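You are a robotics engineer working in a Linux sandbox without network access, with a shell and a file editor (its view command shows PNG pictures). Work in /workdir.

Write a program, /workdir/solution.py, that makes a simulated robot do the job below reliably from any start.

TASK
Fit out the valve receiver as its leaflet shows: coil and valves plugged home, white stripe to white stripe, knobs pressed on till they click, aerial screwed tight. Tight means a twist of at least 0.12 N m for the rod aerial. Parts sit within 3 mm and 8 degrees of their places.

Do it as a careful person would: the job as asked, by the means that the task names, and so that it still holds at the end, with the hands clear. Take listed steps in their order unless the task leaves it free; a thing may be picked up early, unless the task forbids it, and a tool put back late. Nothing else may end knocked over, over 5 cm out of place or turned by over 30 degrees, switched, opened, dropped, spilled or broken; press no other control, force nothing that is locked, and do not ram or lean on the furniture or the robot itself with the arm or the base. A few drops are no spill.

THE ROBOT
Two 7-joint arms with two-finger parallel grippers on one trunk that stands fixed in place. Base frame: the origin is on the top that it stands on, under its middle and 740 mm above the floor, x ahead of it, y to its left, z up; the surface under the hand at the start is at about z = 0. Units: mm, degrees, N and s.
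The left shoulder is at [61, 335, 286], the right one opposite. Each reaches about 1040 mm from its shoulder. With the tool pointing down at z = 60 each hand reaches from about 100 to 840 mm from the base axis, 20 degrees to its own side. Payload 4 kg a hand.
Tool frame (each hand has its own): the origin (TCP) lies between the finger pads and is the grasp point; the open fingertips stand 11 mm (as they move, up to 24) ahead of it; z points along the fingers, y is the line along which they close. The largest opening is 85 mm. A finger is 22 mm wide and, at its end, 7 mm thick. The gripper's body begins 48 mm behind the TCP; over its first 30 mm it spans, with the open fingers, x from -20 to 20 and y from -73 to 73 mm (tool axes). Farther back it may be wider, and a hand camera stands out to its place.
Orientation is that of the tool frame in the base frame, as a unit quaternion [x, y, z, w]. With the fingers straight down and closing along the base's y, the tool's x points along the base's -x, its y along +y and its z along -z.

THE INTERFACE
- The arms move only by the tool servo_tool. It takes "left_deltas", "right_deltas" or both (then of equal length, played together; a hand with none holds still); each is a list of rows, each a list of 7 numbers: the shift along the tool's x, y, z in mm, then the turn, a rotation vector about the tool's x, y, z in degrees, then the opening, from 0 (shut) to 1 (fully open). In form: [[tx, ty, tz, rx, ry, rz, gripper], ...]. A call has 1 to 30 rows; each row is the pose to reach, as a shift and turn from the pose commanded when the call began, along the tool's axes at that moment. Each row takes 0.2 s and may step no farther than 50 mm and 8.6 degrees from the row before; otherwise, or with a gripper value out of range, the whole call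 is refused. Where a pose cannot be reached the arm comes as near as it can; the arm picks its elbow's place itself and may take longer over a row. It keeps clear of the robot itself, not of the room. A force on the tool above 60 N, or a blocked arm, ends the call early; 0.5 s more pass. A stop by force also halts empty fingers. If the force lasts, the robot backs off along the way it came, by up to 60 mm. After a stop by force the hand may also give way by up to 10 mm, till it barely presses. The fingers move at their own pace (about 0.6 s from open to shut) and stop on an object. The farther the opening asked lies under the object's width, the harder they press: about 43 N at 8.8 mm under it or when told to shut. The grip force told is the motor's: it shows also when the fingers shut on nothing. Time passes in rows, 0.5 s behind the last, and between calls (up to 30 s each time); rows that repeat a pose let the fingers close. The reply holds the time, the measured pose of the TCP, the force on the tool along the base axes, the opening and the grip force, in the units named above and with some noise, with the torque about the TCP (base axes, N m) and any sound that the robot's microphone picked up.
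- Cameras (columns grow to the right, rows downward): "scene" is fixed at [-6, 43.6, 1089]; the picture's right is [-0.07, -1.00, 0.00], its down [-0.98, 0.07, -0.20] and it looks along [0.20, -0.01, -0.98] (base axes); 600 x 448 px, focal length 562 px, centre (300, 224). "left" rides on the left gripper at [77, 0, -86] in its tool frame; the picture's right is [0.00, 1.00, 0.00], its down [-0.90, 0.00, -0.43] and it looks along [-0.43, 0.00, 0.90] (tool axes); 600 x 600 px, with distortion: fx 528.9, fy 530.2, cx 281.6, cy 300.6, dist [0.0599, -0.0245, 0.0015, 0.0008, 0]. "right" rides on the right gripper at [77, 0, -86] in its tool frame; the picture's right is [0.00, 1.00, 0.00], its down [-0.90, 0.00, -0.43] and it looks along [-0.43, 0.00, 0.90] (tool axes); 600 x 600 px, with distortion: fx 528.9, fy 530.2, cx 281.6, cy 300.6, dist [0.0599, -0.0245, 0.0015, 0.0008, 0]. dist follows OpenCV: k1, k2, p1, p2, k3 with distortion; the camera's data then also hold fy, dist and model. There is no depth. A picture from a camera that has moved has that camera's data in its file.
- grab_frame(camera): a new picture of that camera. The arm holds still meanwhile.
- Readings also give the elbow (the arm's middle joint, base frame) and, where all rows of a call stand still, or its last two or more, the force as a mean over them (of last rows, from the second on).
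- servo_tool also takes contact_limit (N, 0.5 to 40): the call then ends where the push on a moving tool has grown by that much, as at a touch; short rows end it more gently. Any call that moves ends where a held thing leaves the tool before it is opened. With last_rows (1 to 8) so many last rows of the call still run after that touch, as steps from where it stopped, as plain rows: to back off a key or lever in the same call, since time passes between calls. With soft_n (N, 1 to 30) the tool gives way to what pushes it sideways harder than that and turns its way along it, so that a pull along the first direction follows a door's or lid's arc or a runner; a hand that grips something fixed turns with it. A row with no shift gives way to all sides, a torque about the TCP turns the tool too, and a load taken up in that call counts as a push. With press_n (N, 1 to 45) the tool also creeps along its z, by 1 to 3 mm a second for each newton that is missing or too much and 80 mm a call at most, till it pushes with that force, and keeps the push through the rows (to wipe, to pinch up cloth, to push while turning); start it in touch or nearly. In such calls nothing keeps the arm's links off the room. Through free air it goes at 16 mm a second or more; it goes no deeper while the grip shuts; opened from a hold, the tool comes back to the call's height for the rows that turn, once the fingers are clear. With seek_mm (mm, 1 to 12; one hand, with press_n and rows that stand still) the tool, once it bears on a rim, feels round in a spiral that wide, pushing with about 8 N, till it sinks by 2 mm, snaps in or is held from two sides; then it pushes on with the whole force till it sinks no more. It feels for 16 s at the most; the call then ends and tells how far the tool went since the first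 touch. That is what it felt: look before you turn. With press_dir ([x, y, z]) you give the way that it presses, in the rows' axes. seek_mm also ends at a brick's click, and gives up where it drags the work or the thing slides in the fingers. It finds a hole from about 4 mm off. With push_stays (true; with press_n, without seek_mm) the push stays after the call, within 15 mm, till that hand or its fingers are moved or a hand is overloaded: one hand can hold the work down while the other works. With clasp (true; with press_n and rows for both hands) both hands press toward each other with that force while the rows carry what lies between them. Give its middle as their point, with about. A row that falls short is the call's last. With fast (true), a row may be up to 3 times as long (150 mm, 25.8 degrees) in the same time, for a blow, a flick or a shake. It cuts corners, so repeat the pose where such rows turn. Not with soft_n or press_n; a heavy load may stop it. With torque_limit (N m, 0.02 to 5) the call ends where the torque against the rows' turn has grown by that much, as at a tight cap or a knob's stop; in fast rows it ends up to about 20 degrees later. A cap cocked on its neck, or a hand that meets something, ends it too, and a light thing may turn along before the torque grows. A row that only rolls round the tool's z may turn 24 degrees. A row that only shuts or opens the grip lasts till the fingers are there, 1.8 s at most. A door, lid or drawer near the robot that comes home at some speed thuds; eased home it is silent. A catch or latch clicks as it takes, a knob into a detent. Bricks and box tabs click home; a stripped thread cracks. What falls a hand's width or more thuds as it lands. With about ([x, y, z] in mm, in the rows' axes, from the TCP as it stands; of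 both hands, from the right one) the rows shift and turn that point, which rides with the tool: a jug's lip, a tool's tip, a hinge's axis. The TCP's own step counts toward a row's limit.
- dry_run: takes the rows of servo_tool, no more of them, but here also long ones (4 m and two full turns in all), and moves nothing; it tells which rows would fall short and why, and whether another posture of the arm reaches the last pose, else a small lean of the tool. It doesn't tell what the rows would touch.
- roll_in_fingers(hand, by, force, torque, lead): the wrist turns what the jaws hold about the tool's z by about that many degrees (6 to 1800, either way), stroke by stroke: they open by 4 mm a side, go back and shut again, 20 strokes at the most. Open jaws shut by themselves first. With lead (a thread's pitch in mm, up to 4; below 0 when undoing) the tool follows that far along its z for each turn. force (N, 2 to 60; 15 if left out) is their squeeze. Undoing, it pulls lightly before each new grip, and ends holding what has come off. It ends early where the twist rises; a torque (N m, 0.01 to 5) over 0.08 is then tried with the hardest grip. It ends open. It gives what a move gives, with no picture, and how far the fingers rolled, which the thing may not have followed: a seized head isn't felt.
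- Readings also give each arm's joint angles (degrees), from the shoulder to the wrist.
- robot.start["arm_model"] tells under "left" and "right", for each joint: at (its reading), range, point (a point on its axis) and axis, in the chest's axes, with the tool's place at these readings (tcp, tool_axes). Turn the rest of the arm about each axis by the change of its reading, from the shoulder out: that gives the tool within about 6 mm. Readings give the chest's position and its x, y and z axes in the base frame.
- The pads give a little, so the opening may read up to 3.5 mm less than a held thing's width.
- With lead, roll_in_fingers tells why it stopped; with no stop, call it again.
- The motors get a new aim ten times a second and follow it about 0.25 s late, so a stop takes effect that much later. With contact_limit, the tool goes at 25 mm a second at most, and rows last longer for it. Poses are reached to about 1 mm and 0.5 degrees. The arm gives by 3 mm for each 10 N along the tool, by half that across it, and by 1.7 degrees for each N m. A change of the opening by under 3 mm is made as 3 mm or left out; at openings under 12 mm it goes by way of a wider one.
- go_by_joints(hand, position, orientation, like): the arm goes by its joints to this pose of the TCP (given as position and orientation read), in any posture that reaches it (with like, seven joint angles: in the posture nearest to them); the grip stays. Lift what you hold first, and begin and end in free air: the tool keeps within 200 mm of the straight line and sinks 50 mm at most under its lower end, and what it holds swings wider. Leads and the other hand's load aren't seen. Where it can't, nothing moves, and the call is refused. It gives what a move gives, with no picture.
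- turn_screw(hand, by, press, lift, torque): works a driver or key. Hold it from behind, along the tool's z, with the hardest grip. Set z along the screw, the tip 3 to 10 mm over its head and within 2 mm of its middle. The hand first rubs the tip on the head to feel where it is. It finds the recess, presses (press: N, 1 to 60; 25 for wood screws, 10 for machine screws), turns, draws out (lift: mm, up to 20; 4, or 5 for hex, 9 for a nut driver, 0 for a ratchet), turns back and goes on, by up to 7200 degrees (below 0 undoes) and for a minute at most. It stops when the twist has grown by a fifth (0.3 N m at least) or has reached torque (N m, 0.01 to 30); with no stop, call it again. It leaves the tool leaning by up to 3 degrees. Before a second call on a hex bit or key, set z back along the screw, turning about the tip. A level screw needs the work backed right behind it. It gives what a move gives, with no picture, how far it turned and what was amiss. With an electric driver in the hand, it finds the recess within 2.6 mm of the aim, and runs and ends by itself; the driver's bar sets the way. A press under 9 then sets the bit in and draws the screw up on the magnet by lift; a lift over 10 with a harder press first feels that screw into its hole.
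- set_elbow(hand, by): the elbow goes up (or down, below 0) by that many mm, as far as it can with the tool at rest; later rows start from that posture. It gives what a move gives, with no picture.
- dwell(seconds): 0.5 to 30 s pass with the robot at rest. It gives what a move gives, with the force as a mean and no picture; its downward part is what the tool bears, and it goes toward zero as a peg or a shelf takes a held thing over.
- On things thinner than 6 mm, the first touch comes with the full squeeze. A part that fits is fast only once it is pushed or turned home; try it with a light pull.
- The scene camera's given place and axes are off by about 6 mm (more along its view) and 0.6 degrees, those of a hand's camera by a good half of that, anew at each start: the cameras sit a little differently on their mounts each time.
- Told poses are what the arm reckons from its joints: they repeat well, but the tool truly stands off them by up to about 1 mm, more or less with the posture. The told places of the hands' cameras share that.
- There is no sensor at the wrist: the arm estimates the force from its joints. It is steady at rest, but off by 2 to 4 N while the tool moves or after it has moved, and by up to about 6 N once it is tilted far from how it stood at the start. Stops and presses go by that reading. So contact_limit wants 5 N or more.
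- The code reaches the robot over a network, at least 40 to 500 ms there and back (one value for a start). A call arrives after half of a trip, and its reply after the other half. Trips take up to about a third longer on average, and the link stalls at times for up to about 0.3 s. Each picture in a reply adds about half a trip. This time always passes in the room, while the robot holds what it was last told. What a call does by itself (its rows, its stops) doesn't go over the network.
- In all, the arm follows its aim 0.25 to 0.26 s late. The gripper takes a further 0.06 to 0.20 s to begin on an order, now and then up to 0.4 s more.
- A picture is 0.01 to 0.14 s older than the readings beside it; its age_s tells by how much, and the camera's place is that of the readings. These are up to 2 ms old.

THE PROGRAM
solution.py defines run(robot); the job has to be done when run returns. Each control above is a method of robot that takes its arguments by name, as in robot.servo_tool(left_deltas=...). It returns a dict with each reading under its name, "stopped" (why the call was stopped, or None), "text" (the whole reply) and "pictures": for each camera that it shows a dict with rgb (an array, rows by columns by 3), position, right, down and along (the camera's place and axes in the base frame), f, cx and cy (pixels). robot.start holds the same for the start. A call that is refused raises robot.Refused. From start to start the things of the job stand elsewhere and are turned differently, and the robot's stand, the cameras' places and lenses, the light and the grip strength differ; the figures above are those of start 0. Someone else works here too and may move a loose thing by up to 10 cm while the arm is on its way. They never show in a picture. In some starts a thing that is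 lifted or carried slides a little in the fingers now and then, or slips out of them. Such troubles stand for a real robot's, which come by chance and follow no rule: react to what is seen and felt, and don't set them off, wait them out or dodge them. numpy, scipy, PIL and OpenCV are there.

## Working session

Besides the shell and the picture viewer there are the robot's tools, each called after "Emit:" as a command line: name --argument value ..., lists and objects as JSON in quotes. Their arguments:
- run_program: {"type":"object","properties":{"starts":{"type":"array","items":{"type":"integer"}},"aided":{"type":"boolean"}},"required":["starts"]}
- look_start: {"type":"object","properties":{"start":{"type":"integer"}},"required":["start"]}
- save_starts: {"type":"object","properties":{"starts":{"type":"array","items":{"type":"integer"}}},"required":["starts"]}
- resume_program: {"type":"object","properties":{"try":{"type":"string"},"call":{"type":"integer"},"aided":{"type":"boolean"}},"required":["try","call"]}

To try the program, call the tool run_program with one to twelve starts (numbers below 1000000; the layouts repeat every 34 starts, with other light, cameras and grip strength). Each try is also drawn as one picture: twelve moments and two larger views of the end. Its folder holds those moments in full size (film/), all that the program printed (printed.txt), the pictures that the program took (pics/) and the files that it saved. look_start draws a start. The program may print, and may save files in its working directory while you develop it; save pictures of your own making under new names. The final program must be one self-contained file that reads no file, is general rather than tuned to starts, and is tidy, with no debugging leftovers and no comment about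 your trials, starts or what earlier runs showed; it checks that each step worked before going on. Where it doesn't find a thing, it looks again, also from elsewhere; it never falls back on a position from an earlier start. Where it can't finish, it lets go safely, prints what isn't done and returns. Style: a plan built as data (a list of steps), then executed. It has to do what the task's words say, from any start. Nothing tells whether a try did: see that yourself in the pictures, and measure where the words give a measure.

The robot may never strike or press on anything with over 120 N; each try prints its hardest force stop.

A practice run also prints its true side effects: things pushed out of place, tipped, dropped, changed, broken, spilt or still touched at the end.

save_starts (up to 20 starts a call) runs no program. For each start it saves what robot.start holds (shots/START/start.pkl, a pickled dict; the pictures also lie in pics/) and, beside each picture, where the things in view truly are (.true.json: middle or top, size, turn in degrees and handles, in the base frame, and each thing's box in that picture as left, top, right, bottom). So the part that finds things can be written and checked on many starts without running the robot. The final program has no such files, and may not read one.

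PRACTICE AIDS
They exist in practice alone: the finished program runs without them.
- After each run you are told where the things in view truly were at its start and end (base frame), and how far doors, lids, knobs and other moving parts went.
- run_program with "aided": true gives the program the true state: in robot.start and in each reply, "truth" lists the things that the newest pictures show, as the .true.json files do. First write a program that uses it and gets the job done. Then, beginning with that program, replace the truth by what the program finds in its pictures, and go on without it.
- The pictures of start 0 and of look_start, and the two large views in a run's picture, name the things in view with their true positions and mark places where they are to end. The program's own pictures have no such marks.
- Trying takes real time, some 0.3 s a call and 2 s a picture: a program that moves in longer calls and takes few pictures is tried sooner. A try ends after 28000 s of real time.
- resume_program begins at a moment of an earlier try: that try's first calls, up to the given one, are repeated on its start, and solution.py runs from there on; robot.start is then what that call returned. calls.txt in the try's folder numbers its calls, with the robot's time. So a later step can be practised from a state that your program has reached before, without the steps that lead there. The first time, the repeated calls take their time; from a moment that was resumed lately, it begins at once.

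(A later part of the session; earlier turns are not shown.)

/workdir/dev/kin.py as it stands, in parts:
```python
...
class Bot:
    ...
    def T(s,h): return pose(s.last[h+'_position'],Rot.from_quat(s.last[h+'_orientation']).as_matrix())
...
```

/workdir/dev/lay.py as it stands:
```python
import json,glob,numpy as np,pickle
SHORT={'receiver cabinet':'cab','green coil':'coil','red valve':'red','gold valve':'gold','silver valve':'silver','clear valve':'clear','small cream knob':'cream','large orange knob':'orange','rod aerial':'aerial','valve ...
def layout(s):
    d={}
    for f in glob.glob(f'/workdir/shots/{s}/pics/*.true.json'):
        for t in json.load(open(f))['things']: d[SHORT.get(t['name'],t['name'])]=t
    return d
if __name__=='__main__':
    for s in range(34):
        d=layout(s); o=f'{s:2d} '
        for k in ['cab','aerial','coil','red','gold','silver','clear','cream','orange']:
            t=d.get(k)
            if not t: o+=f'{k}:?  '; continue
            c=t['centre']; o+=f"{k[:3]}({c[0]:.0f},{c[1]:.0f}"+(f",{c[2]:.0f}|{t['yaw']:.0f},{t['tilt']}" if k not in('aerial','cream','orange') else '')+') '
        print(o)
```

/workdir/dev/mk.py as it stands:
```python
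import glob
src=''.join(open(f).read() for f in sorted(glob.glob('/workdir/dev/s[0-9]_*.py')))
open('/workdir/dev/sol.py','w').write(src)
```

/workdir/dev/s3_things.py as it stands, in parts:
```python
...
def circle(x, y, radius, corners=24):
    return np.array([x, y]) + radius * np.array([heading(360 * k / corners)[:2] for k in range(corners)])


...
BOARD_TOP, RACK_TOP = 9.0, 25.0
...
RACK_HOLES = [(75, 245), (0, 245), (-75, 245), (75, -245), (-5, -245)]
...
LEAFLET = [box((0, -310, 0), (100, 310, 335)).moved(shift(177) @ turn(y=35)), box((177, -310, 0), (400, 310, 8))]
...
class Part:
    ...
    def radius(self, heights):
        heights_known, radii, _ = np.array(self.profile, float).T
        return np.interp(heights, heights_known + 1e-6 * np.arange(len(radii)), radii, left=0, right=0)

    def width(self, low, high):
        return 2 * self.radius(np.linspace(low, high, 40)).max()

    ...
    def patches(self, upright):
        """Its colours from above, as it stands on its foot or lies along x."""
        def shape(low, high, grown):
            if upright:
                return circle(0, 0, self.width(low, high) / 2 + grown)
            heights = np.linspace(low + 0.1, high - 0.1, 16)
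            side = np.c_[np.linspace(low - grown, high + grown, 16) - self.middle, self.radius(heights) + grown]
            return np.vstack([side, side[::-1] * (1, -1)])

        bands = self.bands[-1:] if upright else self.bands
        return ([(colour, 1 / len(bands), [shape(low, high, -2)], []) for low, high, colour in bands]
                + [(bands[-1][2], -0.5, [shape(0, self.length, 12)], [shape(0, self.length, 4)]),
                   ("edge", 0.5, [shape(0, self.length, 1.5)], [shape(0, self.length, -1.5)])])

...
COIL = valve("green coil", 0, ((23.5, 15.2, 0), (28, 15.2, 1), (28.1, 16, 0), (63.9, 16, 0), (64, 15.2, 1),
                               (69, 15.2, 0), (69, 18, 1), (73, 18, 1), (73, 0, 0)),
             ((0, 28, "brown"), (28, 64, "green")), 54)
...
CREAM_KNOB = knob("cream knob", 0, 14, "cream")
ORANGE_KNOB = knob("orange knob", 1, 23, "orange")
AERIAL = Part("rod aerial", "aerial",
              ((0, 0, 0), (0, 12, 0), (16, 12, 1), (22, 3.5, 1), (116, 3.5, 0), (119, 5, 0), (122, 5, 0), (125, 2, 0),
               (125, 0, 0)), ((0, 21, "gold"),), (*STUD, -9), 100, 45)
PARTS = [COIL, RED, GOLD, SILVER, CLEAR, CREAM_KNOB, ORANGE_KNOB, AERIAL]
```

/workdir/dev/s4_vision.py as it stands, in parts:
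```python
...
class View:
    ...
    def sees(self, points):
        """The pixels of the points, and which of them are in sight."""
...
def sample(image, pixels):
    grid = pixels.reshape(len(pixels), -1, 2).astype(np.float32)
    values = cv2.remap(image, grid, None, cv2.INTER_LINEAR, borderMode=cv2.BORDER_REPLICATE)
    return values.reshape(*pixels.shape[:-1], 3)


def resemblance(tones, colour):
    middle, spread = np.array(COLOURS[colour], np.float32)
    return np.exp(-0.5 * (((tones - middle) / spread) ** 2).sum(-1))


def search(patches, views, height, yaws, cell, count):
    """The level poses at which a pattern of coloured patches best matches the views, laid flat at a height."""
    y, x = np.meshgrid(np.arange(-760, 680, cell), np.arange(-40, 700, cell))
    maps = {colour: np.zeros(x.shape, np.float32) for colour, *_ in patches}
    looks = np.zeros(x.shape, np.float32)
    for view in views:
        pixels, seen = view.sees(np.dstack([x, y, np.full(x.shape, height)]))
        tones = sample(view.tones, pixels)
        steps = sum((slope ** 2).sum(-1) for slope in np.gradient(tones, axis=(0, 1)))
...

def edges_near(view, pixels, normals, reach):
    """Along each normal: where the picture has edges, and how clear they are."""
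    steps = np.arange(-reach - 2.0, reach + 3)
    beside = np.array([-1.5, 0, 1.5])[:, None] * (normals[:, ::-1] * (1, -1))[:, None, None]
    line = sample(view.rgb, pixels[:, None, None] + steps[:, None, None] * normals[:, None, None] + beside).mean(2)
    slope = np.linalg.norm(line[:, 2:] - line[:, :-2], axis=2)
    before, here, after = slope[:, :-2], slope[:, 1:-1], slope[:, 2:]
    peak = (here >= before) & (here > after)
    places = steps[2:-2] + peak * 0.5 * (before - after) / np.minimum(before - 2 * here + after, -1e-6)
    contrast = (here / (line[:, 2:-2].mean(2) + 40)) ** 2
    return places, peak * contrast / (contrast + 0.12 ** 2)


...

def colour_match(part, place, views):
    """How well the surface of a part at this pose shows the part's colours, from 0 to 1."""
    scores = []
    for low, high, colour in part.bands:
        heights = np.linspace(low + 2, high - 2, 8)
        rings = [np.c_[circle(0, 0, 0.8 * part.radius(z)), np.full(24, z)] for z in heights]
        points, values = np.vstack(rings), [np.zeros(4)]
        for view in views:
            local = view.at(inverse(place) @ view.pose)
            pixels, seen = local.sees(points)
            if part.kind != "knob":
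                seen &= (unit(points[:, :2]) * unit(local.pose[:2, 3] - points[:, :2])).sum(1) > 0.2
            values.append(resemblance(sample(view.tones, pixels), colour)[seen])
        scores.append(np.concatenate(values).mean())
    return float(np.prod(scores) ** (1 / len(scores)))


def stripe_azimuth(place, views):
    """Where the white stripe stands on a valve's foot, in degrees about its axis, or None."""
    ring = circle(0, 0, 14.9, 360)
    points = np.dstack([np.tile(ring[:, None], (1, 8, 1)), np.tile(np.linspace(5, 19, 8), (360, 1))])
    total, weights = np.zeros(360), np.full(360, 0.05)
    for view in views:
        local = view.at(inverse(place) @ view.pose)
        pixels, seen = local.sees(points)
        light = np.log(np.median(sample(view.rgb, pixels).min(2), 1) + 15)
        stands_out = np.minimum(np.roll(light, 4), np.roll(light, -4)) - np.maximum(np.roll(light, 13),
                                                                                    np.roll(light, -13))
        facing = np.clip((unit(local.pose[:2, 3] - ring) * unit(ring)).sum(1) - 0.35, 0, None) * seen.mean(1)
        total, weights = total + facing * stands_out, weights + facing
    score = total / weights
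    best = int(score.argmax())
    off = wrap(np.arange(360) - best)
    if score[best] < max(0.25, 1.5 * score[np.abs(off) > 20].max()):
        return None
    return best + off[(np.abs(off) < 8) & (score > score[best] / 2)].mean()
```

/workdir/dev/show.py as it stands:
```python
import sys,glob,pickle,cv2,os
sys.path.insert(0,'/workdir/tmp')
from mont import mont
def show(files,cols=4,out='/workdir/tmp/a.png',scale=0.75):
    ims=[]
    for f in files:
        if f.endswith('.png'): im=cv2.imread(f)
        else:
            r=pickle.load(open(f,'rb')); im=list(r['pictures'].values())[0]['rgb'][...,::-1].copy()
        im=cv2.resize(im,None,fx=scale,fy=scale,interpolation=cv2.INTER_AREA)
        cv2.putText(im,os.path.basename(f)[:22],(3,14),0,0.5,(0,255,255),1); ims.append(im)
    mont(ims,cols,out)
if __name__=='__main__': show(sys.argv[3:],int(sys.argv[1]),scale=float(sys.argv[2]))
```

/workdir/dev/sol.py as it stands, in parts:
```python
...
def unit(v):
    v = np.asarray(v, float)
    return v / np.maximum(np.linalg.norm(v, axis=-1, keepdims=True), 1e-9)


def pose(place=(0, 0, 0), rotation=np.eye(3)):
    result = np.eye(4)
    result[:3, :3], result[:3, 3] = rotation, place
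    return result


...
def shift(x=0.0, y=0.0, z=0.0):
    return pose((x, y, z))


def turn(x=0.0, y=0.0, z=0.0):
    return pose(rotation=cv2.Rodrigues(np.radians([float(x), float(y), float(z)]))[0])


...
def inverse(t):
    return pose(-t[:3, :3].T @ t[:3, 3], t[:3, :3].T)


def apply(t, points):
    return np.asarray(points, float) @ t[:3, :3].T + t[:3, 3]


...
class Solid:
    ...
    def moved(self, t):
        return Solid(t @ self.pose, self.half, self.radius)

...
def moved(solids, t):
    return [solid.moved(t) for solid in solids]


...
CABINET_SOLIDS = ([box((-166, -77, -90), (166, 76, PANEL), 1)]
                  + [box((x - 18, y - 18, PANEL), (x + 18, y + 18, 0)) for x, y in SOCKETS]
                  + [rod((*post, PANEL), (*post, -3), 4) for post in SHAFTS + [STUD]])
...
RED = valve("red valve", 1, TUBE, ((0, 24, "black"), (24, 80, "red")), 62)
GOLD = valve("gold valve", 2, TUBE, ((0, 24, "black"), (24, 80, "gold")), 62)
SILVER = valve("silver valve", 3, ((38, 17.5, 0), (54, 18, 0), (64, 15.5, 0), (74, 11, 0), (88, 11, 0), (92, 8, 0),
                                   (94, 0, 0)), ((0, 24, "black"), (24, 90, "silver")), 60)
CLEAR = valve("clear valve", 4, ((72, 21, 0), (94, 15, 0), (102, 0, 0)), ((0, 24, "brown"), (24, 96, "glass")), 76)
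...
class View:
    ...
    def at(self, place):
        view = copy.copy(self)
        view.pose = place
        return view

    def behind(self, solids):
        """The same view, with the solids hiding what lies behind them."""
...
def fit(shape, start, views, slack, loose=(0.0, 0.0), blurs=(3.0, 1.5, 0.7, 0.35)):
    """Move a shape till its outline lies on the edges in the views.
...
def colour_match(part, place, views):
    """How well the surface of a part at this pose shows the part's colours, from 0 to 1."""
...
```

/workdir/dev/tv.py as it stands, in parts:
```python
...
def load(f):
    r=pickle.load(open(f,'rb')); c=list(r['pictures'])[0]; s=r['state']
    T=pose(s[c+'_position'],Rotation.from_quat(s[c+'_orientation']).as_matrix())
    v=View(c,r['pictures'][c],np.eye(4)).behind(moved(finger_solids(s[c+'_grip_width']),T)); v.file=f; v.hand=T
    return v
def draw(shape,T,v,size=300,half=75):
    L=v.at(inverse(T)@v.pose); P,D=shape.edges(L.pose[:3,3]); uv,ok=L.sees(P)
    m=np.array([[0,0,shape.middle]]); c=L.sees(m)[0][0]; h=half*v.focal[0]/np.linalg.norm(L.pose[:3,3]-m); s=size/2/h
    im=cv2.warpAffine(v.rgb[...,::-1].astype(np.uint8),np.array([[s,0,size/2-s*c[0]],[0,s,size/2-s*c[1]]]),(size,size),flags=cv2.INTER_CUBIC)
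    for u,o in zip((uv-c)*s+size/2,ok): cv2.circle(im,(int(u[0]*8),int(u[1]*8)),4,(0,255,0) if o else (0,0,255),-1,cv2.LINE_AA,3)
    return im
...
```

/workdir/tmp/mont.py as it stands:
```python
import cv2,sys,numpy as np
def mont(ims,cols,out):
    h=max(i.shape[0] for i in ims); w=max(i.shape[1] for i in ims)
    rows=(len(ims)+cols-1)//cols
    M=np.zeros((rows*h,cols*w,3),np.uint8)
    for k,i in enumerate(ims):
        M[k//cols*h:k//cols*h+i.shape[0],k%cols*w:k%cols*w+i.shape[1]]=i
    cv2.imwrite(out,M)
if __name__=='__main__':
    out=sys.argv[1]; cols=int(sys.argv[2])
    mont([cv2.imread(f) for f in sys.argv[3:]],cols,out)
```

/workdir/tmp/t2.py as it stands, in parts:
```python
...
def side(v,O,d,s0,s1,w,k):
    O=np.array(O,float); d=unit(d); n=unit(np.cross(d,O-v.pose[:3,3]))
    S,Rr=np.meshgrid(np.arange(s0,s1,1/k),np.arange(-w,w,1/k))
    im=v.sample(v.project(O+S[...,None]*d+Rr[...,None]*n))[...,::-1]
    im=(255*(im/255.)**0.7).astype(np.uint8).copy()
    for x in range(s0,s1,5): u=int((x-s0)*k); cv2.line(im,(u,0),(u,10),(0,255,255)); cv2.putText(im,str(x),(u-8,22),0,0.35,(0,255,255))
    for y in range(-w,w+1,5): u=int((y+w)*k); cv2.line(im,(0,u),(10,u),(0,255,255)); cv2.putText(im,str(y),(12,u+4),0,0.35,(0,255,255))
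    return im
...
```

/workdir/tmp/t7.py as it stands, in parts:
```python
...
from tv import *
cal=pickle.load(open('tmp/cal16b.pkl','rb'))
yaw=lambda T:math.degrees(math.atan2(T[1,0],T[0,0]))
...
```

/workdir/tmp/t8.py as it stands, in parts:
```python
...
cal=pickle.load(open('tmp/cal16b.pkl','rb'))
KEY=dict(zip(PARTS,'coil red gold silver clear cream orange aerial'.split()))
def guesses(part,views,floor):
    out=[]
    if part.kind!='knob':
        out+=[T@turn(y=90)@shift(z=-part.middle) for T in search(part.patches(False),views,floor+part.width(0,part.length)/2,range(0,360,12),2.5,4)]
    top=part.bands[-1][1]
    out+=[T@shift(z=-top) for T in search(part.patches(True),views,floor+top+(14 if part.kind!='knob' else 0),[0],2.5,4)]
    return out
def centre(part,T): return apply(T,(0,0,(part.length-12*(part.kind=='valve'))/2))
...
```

```bash
cd /workdir && cat > tmp/t9.py <<'E'
import sys; sys.path.insert(0,'dev')
from tv import *
exec(open('tmp/t8.py').read().split('ims=[]')[0].split('from tv import *')[1])
ims=[]
for s,part in ((0,SILVER),(2,SILVER),(0,CLEAR),(6,CLEAR),(7,CLEAR),(9,CLEAR),(9,GOLD),(8,RED)):
    B,C,M=cal[s]; d=layout(s)
    V=[load(f) for f in sorted(glob.glob(f'/workdir/runs/016_start{s}/snap*sur.pkl'))]; V=[v.at(v.pose@M[v.camera]).behind(moved(CABINET_SOLIDS[:1],C)) for v in V]
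    G=guesses(part,V,9); R=[]; tr=np.array(d[KEY[part]]['centre'])
    for g in G:
        up=g[2,2]>.9
        f=fit(part,g,V,(4,4,4,2,2,0) if up else (5,4,4,8,6,0),blurs=(3,1.5,.8))
        R.append((f.support*colour_match(part,f.pose,V),f.support,f.pose,up))
    print(s,part.name,tr,[(centre(part,r[2]).round().tolist(),round(float(r[0]),2),round(float(r[1]),2),int(r[3])) for r in R])
    best=max(R,key=lambda r:r[0])[2]
    near=min(R,key=lambda r:np.linalg.norm(centre(part,r[2])-tr))[2]
    if np.linalg.norm(centre(part,near)-tr)>40: near=shift(*tr)@shift(z=-part.middle)
    for T in(near,best):
        vs=sorted(V,key=lambda v:np.linalg.norm(v.pose[:2,3]-T[:2,3]))[:2]
        ims+=[draw(part,T,v,220,85) for v in vs]
mont(ims,8,'tmp/a.png')
E
python tmp/t9.py
```

```text
0 silver valve [374. 271.  26.] [([510.0, -59.0, 23.0], 0.24, 0.29, 0), ([550.0, -129.0, 30.0], 0.16, 0.27, 0), ([508.0, -223.0, 33.0], 0.18, 0.28, 0), ([510.0, -160.0, 27.0], 0.15, 0.28, 0), ([202.0, 325.0, 63.0], 0.0, 0.17, 1), ([537.0, -156.0, 64.0], 0.12, 0.24, 1), ([483.0, -234.0, 65.0], 0.04, 0.27, 1), ([253.0, 327.0, 65.0], 0.04, 0.29, 1)]
2 silver valve [397. 268.  26.] [([551.0, -110.0, 31.0], 0.2, 0.26, 0), ([555.0, -267.0, 29.0], 0.13, 0.23, 0), ([577.0, -116.0, 24.0], 0.14, 0.18, 0), ([561.0, -212.0, 25.0], 0.13, 0.31, 0), ([448.0, 484.0, 64.0], 0.0, 0.11, 1), ([144.0, 330.0, 63.0], 0.0, 0.04, 1), ([515.0, 77.0, 63.0], 0.03, 0.17, 1), ([470.0, 485.0, 64.0], 0.0, 0.04, 1)]
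0 clear valve [295. 285.  28.] [([517.0, 41.0, 31.0], 0.1, 0.39, 0), ([372.0, -239.0, 32.0], 0.15, 0.35, 0), ([285.0, 278.0, 33.0], 0.11, 0.21, 0), ([505.0, -213.0, 34.0], 0.1, 0.29, 0), ([338.0, 266.0, 67.0], 0.04, 0.29, 1), ([293.0, 271.0, 67.0], 0.03, 0.25, 1), ([490.0, -203.0, 67.0], 0.07, 0.26, 1), ([349.0, 265.0, 67.0], 0.03, 0.23, 1)]
6 clear valve [519. 187.  28.] [([542.0, -172.0, 24.0], 0.11, 0.23, 0), ([370.0, 518.0, 28.0], 0.08, 0.22, 0), ([547.0, -154.0, 29.0], 0.09, 0.2, 0), ([352.0, 519.0, 28.0], 0.08, 0.26, 0), ([529.0, -187.0, 65.0], 0.04, 0.18, 1), ([528.0, -245.0, 72.0], 0.05, 0.21, 1), ([232.0, 90.0, 67.0], 0.0, 0.33, 1), ([529.0, -231.0, 68.0], 0.03, 0.16, 1)]
7 clear valve [398. 208.  28.] [([569.0, 199.0, 30.0], 0.09, 0.38, 0), ([563.0, 22.0, 33.0], 0.11, 0.38, 0), ([556.0, 13.0, 30.0], 0.07, 0.21, 0), ([568.0, 213.0, 39.0], 0.09, 0.42, 0), ([529.0, -29.0, 72.0], 0.05, 0.2, 1), ([527.0, 28.0, 72.0], 0.04, 0.17, 1), ([469.0, 263.0, 72.0], 0.03, 0.2, 1), ([530.0, 54.0, 69.0], 0.06, 0.2, 1)]
9 clear valve [361. 159.  70.] [([370.0, 516.0, 27.0], 0.11, 0.28, 0), ([354.0, 517.0, 28.0], 0.08, 0.28, 0), ([560.0, -176.0, 30.0], 0.12, 0.38, 0), ([392.0, 514.0, 29.0], 0.08, 0.25, 0), ([518.0, -235.0, 75.0], 0.02, 0.14, 1), ([528.0, -182.0, 69.0], 0.05, 0.23, 1), ([409.0, -222.0, 69.0], 0.0, 0.17, 1), ([528.0, -223.0, 67.0], 0.04, 0.19, 1)]
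9 gold valve [ 356. -331.   61.] [([207.0, 5.0, 23.0], 0.02, 0.64, 0), ([559.0, -157.0, 31.0], 0.02, 0.4, 0), ([568.0, -3.0, 26.0], 0.05, 0.41, 0), ([567.0, -213.0, 27.0], 0.03, 0.25, 0), ([355.0, -331.0, 60.0], 0.04, 0.58, 1), ([356.0, -319.0, 61.0], 0.01, 0.24, 1), ([369.0, -348.0, 58.0], 0.01, 0.2, 1), ([291.0, -316.0, 62.0], 0.0, 0.26, 1)]
8 red valve [243. 238.  24.] [([238.0, 234.0, 20.0], 0.13, 0.33, 0), ([487.0, -146.0, 25.0], 0.05, 0.47, 0), ([350.0, 521.0, 24.0], 0.04, 0.38, 0), ([536.0, -135.0, 28.0], 0.04, 0.3, 0), ([240.0, 262.0, 59.0], 0.0, 0.14, 1), ([252.0, 252.0, 58.0], 0.01, 0.2, 1), ([231.0, 271.0, 58.0], 0.0, 0.11, 1), ([372.0, 488.0, 61.0], 0.01, 0.2, 1)]
```

View /workdir/tmp/a.png

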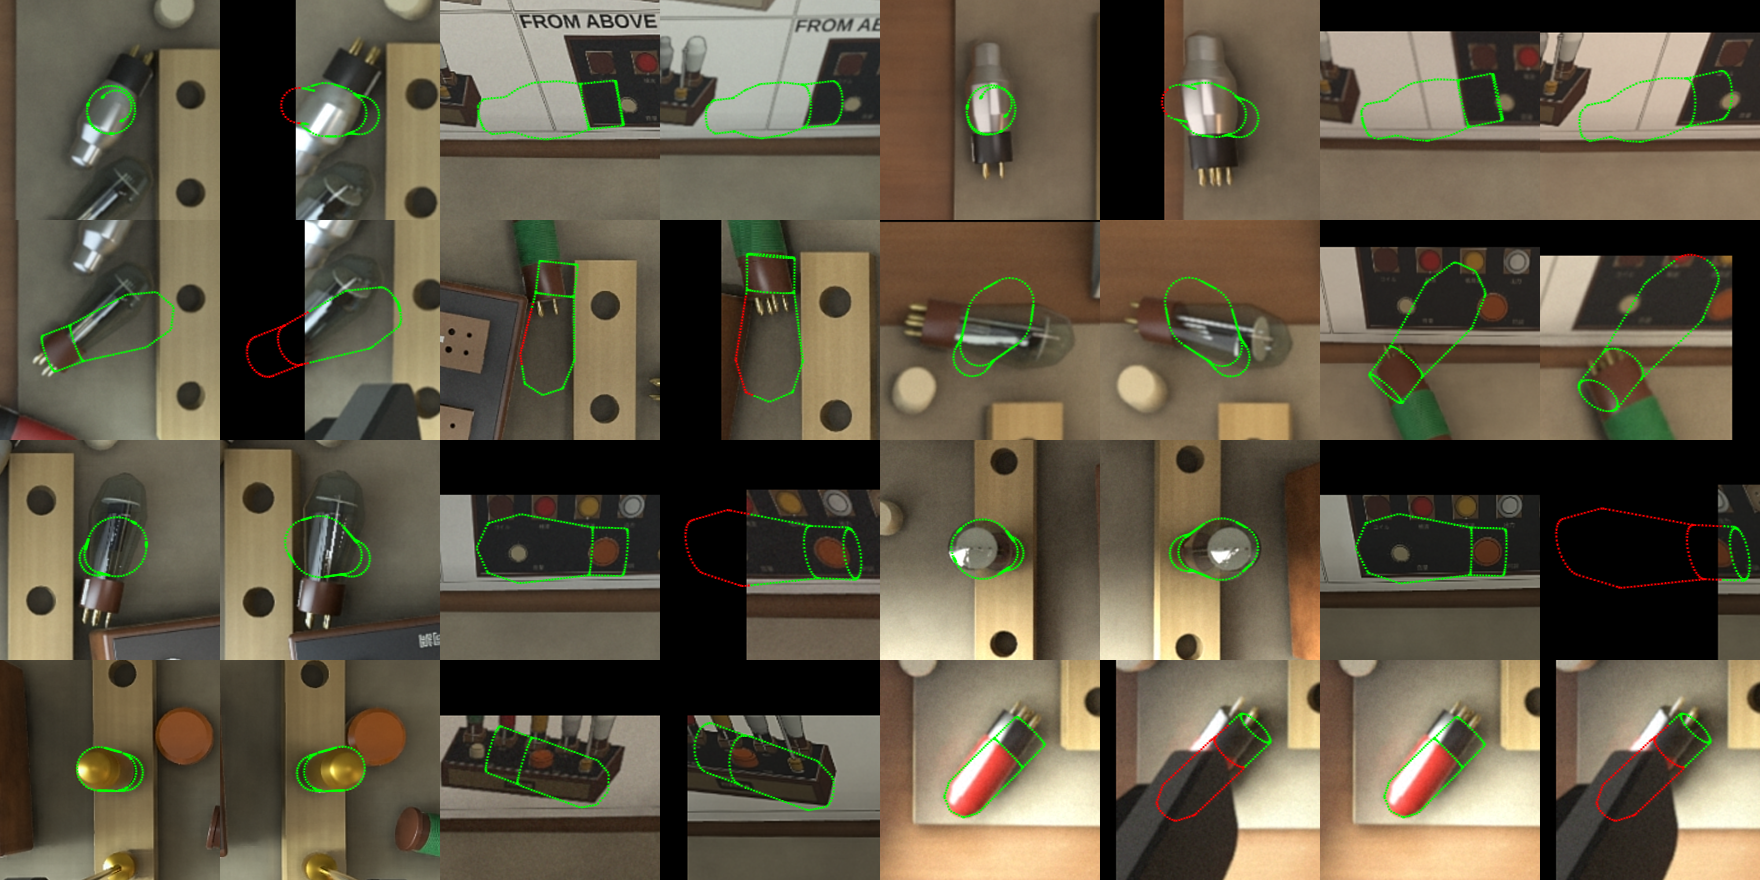

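```bash
cd /workdir && python - <<'E'
s=open('dev/s4_vision.py').read()
old=s[s.index("def search("):s.index("def edges_near(")]
new='''def edge_field(layers):
    """The squared slope of a picture as complex numbers, which tell an edge's direction but not its sense."""
    down, right = np.gradient(np.atleast_3d(layers), axis=(0, 1))
    return ((down + 1j * right) ** 2).sum(-1)


def search(patches, views, height, yaws, cell, count):
    """The level poses at which a pattern of patches best matches the views, laid flat at a height."""
    y, x = np.meshgrid(np.arange(-760, 680, cell), np.arange(-40, 700, cell))
    maps, looks = dict.fromkeys((colour for colour, *_ in patches), 0), 0
    for view in views:
        pixels, seen = view.sees(np.dstack([x, y, np.full(x.shape, height)]))
        tones, looks = sample(view.tones, pixels), looks + seen
        for colour in maps:
            if colour == "edge":
                edges = edge_field(tones)
                maps[colour] = maps[colour] + seen * edges / (np.abs(edges) + 0.004)
            else:
                maps[colour] = maps[colour] + seen * resemblance(tones, colour)
    maps = {colour: (values / np.maximum(looks, 1)).astype(np.complex64) for colour, values in maps.items()}
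    half = math.ceil(max(np.linalg.norm(np.vstack(inner), axis=1).max() for _, _, inner, _ in patches) / cell) + 2
    best, best_yaw = np.full(x.shape, -9, np.float32), np.zeros(x.shape)
    for yaw in yaws:
        kernels = dict.fromkeys(maps, 0)
        for colour, weight, inner, without in patches:
            mask = np.zeros((2 * half + 1,) * 2, np.uint8)
            for corners, value in [(corners, 255) for corners in inner] + [(corners, 0) for corners in without]:
                cells = (corners @ turn(z=yaw)[:2, :2].T / cell + half)[:, ::-1]
                cv2.fillPoly(mask, [np.round(cells * 16).astype(np.int32)], value, cv2.LINE_AA, 4)
            kernel = edge_field(cv2.GaussianBlur(mask / 255, (0, 0), 0.7)) if colour == "edge" else mask / 255
            kernels[colour] = kernels[colour] + weight * kernel / np.abs(kernel).sum()
        score = sum(cv2.filter2D(side(maps[colour]), -1, side(kernel), borderType=cv2.BORDER_CONSTANT)
                    for colour, kernel in kernels.items() for side in (np.real, np.imag) if side(kernel).any())
        best_yaw[score > best], best = yaw, np.maximum(score, best)
    found = []
    while len(found) < count and best.max() > 0.15:
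        peak = np.unravel_index(best.argmax(), best.shape)
        found.append(shift(x[peak], y[peak], height) @ turn(z=best_yaw[peak]))
        best[np.hypot(x - x[peak], y - y[peak]) < 16] = -9
    return found


'''
s=s.replace(old,new)
old=s[s.index("def colour_match("):s.index("def stripe_azimuth(")]
new='''def colour_match(part, place, views):
    """How well a part at this pose shows its colours, from 0 to 1."""
    scores = []
    for low, high, colour in part.bands:
        rings = [np.c_[circle(0, 0, 0.6 * part.radius(z)), np.full(24, z)] for z in np.linspace(low + 3, high - 3, 8)]
        points, values = np.vstack(rings), []
        for view in views:
            local = view.at(inverse(place) @ view.pose)
            pixels, seen = local.sees(points)
            if colour == part.bands[-1][2] or abs(unit(local.pose[:3, 3])[2]) < 0.7:
                values += list(resemblance(sample(view.tones, pixels), colour)[seen])
        if len(values) > 40:
            scores.append(np.mean(values))
    return float(np.prod(scores) ** (1 / len(scores))) if scores else 0.0


'''
s=s.replace(old,new)
open('dev/s4_vision.py','w').write(s)
s=open('dev/s3_things.py').read()
s=s.replace('''                + [(bands[-1][2], -0.5, [shape(0, self.length, 12)], [shape(0, self.length, 4)]),
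                   ("edge", 0.5, [shape(0, self.length, 1.5)], [shape(0, self.length, -1.5)])])''','''                + [(bands[0][2], -0.5, [shape(*bands[0][:2], 12)], [shape(*bands[0][:2], 4)]),
                   ("edge", 1.0, [shape(0, self.length, 0)], [])])''')
open('dev/s3_things.py','w').write(s)
E
python dev/mk.py; cat > tmp/t8.py <<'E'
import sys; sys.path.insert(0,'dev')
from tv import *
cal=pickle.load(open('tmp/cal16b.pkl','rb'))
KEY=dict(zip(PARTS,'coil red gold silver clear cream orange aerial'.split()))
def guesses(part,views,floor,B):
    out=[]
    if part.kind!='knob':
        out+=[T@turn(y=90)@shift(z=-part.middle) for T in search(part.patches(False),views,floor+part.width(0,part.length)/2,range(0,360,10),2.5,5)]
    top=part.bands[-1][1]*.8
    out+=[T@shift(z=-top) for T in search(part.patches(True),views,floor+top+(14 if part.kind!='knob' else 0),[0],2.5,3)]
    if part.kind=='valve': out+=[B@shift(*h,RACK_TOP) for h in RACK_HOLES]
    return out
def centre(part,T): return apply(T,(0,0,(part.length-12*(part.kind=='valve'))/2))
ims=[]; POS={}
for s in range(12):
    B,C,M=cal[s]; d=layout(s)
    V=[load(f) for f in sorted(glob.glob(f'/workdir/runs/016_start{s}/snap*sur.pkl'))]; V=[v.at(v.pose@M[v.camera]).behind(moved(CABINET_SOLIDS[:1],C)+moved(LEAFLET[:1],B)) for v in V]
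    o=f'{s:2d}'; t0=time.time()
    for part in (RED,ORANGE_KNOB,COIL,GOLD,AERIAL,CREAM_KNOB,SILVER,CLEAR):
        G=guesses(part,V,9,B); R=[]
        for g in G:
            up=g[2,2]>.9
            f=fit(part,g,V,(4,4,4,2,2,0) if up else (5,4,4,8,6,0),blurs=(3,1.5,.8))
            R.append((f.support*colour_match(part,f.pose,V)**.5,f.support,f.pose))
        R.sort(key=lambda r:-r[0]); tr=np.array(d[KEY[part]]['centre'])
        e=[np.linalg.norm(centre(part,r[2])-tr) for r in R]
        wrong=max([r[0] for r,x in zip(R,e) if x>25],default=0)
        o+=f' {KEY[part][:3]} {R[0][0]:.2f}/{wrong:.2f} e{e[0]:.0f}'+('!' if e[0]>8 else ' ')
        V=[v.behind(moved(part.solids,R[0][2])) for v in V]; POS[s,part.name]=R[0][2]
    print(o,round(time.time()-t0,1))
pickle.dump(POS,open('tmp/pos16.pkl','wb'))
E
python tmp/t8.py
```

```text
 0 red 0.57/0.23 e4  ora 0.45/0.00 e1  coi 0.44/0.30 e1  gol 0.65/0.35 e1  aer 0.56/0.20 e1  cre 0.49/0.09 e1  sil 0.44/0.15 e1  cle 0.39/0.35 e2  11.1
 1 red 0.58/0.17 e1  ora 0.47/0.00 e1  coi 0.40/0.24 e1  gol 0.61/0.31 e0  aer 0.55/0.23 e1  cre 0.53/0.13 e0  sil 0.57/0.25 e7  cle 0.51/0.24 e2  11.1
 2 red 0.41/0.29 e1  ora 0.31/0.10 e2  coi 0.38/0.23 e1  gol 0.45/0.24 e1  aer 0.47/0.23 e1  cre 0.44/0.16 e1  sil 0.36/0.16 e3  cle 0.46/0.20 e3  11.2
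 3 red 0.51/0.20 e4  ora 0.24/0.04 e2  coi 0.30/0.19 e4  gol 0.55/0.25 e2  aer 0.51/0.29 e3  cre 0.44/0.13 e2  sil 0.33/0.13 e2  cle 0.43/0.15 e2  10.9
 4 red 0.58/0.17 e4  ora 0.50/0.00 e2  coi 0.44/0.23 e1  gol 0.34/0.18 e2  aer 0.49/0.25 e2  cre 0.49/0.12 e1  sil 0.43/0.21 e0  cle 0.37/0.24 e2  10.9
 5 red 0.53/0.36 e1  ora 0.35/0.02 e5  coi 0.43/0.24 e1  gol 0.50/0.26 e1  aer 0.55/0.25 e5  cre 0.52/0.15 e1  sil 0.53/0.31 e1  cle 0.53/0.29 e1  10.9
 6 red 0.35/0.19 e3  ora 0.36/0.09 e4  coi 0.42/0.21 e1  gol 0.58/0.18 e1  aer 0.51/0.26 e1  cre 0.47/0.14 e1  sil 0.40/0.14 e1  cle 0.32/0.29 e1  10.9
 7 red 0.58/0.22 e2  ora 0.48/0.00 e1  coi 0.39/0.25 e2  gol 0.63/0.28 e1  aer 0.58/0.24 e1  cre 0.55/0.12 e2  sil 0.51/0.24 e3  cle 0.40/0.23 e2  11.1
 8 red 0.37/0.15 e1  ora 0.38/0.10 e1  coi 0.12/0.12 e521! gol 0.49/0.11 e1  aer 0.40/0.33 e1  cre 0.41/0.17 e1  sil 0.42/0.17 e1  cle 0.26/0.26 e123! 10.7
 9 red 0.50/0.25 e1  ora 0.45/0.02 e1  coi 0.38/0.28 e2  gol 0.54/0.14 e1  aer 0.51/0.21 e2  cre 0.52/0.15 e0  sil 0.41/0.30 e1  cle 0.30/0.20 e1  10.7
10 red 0.62/0.28 e1  ora 0.45/0.01 e3  coi 0.38/0.22 e1  gol 0.62/0.25 e1  aer 0.43/0.16 e1  cre 0.46/0.16 e1  sil 0.43/0.18 e1  cle 0.45/0.23 e1  10.8
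11 red 0.59/0.23 e1  ora 0.47/0.00 e4  coi 0.44/0.24 e5  gol 0.51/0.28 e3  aer 0.44/0.29 e3  cre 0.58/0.14 e3  sil 0.43/0.26 e1  cle 0.42/0.31 e5  10.7
```

```bash
cd /workdir && python - <<'E'
import sys; sys.path.insert(0,'/workdir/dev')
from lay import layout
import numpy as np
for s in range(34):
    d=layout(s); l=d.get('leaf'); b=d['board']
    if l: print(s,l['centre'],l['size'],l['yaw'],l['tilt'],l['foot_top_z'],'| b',b['centre'][:2],b['yaw'], np.array(l['centre'][:2])-b['centre'][:2])
E
python dev/show.py 4 0.7 runs/016_start8/snap*sur.pkl runs/016_start0/snap*sur.pkl
```

```text
0 [591.0, -51.0, 133.0] [420.0, 193.0, 265.0] -89.0 0 [0.0, 265.0] | b [311.0, -36.0] -90.0 [280. -15.]
1 [588.0, -35.0, 133.0] [420.0, 193.0, 265.0] -90.0 0 [0.0, 265.0] | b [311.0, 14.0] -90.0 [277. -49.]
2 [637.0, -100.0, 133.0] [420.0, 193.0, 265.0] -90.0 0 [0.0, 265.0] | b [361.0, -86.0] -90.0 [276. -14.]
3 [647.0, 27.0, 133.0] [420.0, 193.0, 265.0] -90.0 0 [0.0, 265.0] | b [361.0, 14.0] -90.0 [286.  13.]
4 [639.0, -85.0, 133.0] [420.0, 193.0, 265.0] -87.0 0 [0.0, 265.0] | b [318.0, -68.0] -93.0 [321. -17.]
5 [599.0, -45.0, 133.0] [420.0, 193.0, 265.0] -90.0 0 [0.0, 265.0] | b [311.0, -36.0] -90.0 [288.  -9.]
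6 [644.0, -105.0, 133.0] [420.0, 193.0, 265.0] -91.0 0 [0.0, 265.0] | b [361.0, -86.0] -90.0 [283. -19.]
7 [643.0, 105.0, 133.0] [420.0, 193.0, 265.0] -89.0 0 [0.0, 265.0] | b [361.0, 14.0] -90.0 [282.  91.]
8 [643.0, -86.0, 133.0] [420.0, 193.0, 265.0] -91.0 0 [0.0, 265.0] | b [361.0, -86.0] -90.0 [282.   0.]
9 [640.0, -93.0, 133.0] [420.0, 193.0, 265.0] -89.0 0 [0.0, 265.0] | b [361.0, -86.0] -90.0 [279.  -7.]
10 [639.0, -216.0, 133.0] [420.0, 193.0, 265.0] -90.0 0 [0.0, 265.0] | b [361.0, -136.0] -90.0 [278. -80.]
11 [648.0, 13.0, 133.0] [420.0, 193.0, 265.0] -90.0 0 [0.0, 265.0] | b [361.0, 14.0] -90.0 [287.  -1.]
12 [592.0, -124.0, 133.0] [420.0, 193.0, 265.0] -90.0 0 [0.0, 265.0] | b [311.0, -92.0] -89.0 [281. -32.]
13 [587.0, -50.0, 133.0] [420.0, 193.0, 265.0] -90.0 0 [0.0, 265.0] | b [311.0, -36.0] -90.0 [276. -14.]
14 [637.0, -100.0, 133.0] [420.0, 193.0, 265.0] -90.0 0 [0.0, 265.0] | b [361.0, -86.0] -90.0 [276. -14.]
15 [642.0, -87.0, 133.0] [420.0, 193.0, 265.0] -89.0 0 [0.0, 265.0] | b [355.0, -86.0] -89.0 [287.  -1.]
16 [645.0, -90.0, 133.0] [420.0, 193.0, 265.0] -90.0 0 [0.0, 265.0] | b [361.0, -86.0] -90.0 [284.  -4.]
17 [592.0, 46.0, 133.0] [420.0, 193.0, 265.0] -89.0 0 [0.0, 265.0] | b [311.0, 14.0] -90.0 [281.  32.]
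18 [637.0, -50.0, 133.0] [420.0, 193.0, 265.0] -90.0 0 [0.0, 265.0] | b [361.0, -36.0] -90.0 [276. -14.]
19 [637.0, -100.0, 133.0] [420.0, 193.0, 265.0] -90.0 0 [0.0, 265.0] | b [352.0, -103.0] -90.0 [285.   3.]
20 [637.0, -100.0, 133.0] [420.0, 193.0, 265.0] -90.0 0 [0.0, 265.0] | b [341.0, -83.0] -92.0 [296. -17.]
21 [592.0, -70.0, 133.0] [420.0, 193.0, 265.0] -90.0 0 [0.0, 265.0] | b [295.0, -81.0] -89.0 [297.  11.]
22 [587.0, -50.0, 133.0] [420.0, 193.0, 265.0] -90.0 0 [0.0, 265.0] | b [311.0, -36.0] -90.0 [276. -14.]
23 [589.0, -51.0, 133.0] [420.0, 193.0, 265.0] -91.0 0 [0.0, 265.0] | b [311.0, -36.0] -90.0 [278. -15.]
24 [645.0, -85.0, 133.0] [420.0, 193.0, 265.0] -91.0 0 [0.0, 265.0] | b [361.0, -86.0] -90.0 [284.   1.]
25 [644.0, -25.0, 133.0] [420.0, 193.0, 265.0] -90.0 0 [0.0, 265.0] | b [361.0, -36.0] -90.0 [283.  11.]
26 [643.0, -101.0, 133.0] [420.0, 193.0, 265.0] -88.0 0 [0.0, 265.0] | b [361.0, -86.0] -90.0 [282. -15.]
27 [587.0, -100.0, 133.0] [420.0, 193.0, 265.0] -90.0 0 [0.0, 265.0] | b [302.0, -85.0] -90.0 [285. -15.]
28 [641.0, 42.0, 133.0] [420.0, 193.0, 265.0] -89.0 0 [0.0, 265.0] | b [361.0, 14.0] -90.0 [280.  28.]
29 [637.0, 0.0, 133.0] [420.0, 193.0, 265.0] -90.0 0 [0.0, 265.0] | b [353.0, -5.0] -91.0 [284.   5.]
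30 [643.0, -104.0, 133.0] [420.0, 193.0, 265.0] -91.0 0 [0.0, 265.0] | b [344.0, -81.0] -88.0 [299. -23.]
31 [587.0, -100.0, 133.0] [420.0, 193.0, 265.0] -90.0 0 [0.0, 265.0] | b [311.0, -86.0] -90.0 [276. -14.]
32 [640.0, -91.0, 133.0] [420.0, 193.0, 265.0] -90.0 0 [0.0, 265.0] | b [361.0, -86.0] -90.0 [279.  -5.]
33 [646.0, -104.0, 133.0] [420.0, 193.0, 265.0] -90.0 0 [0.0, 265.0] | b [333.0, -136.0] -87.0 [313.  32.]
```

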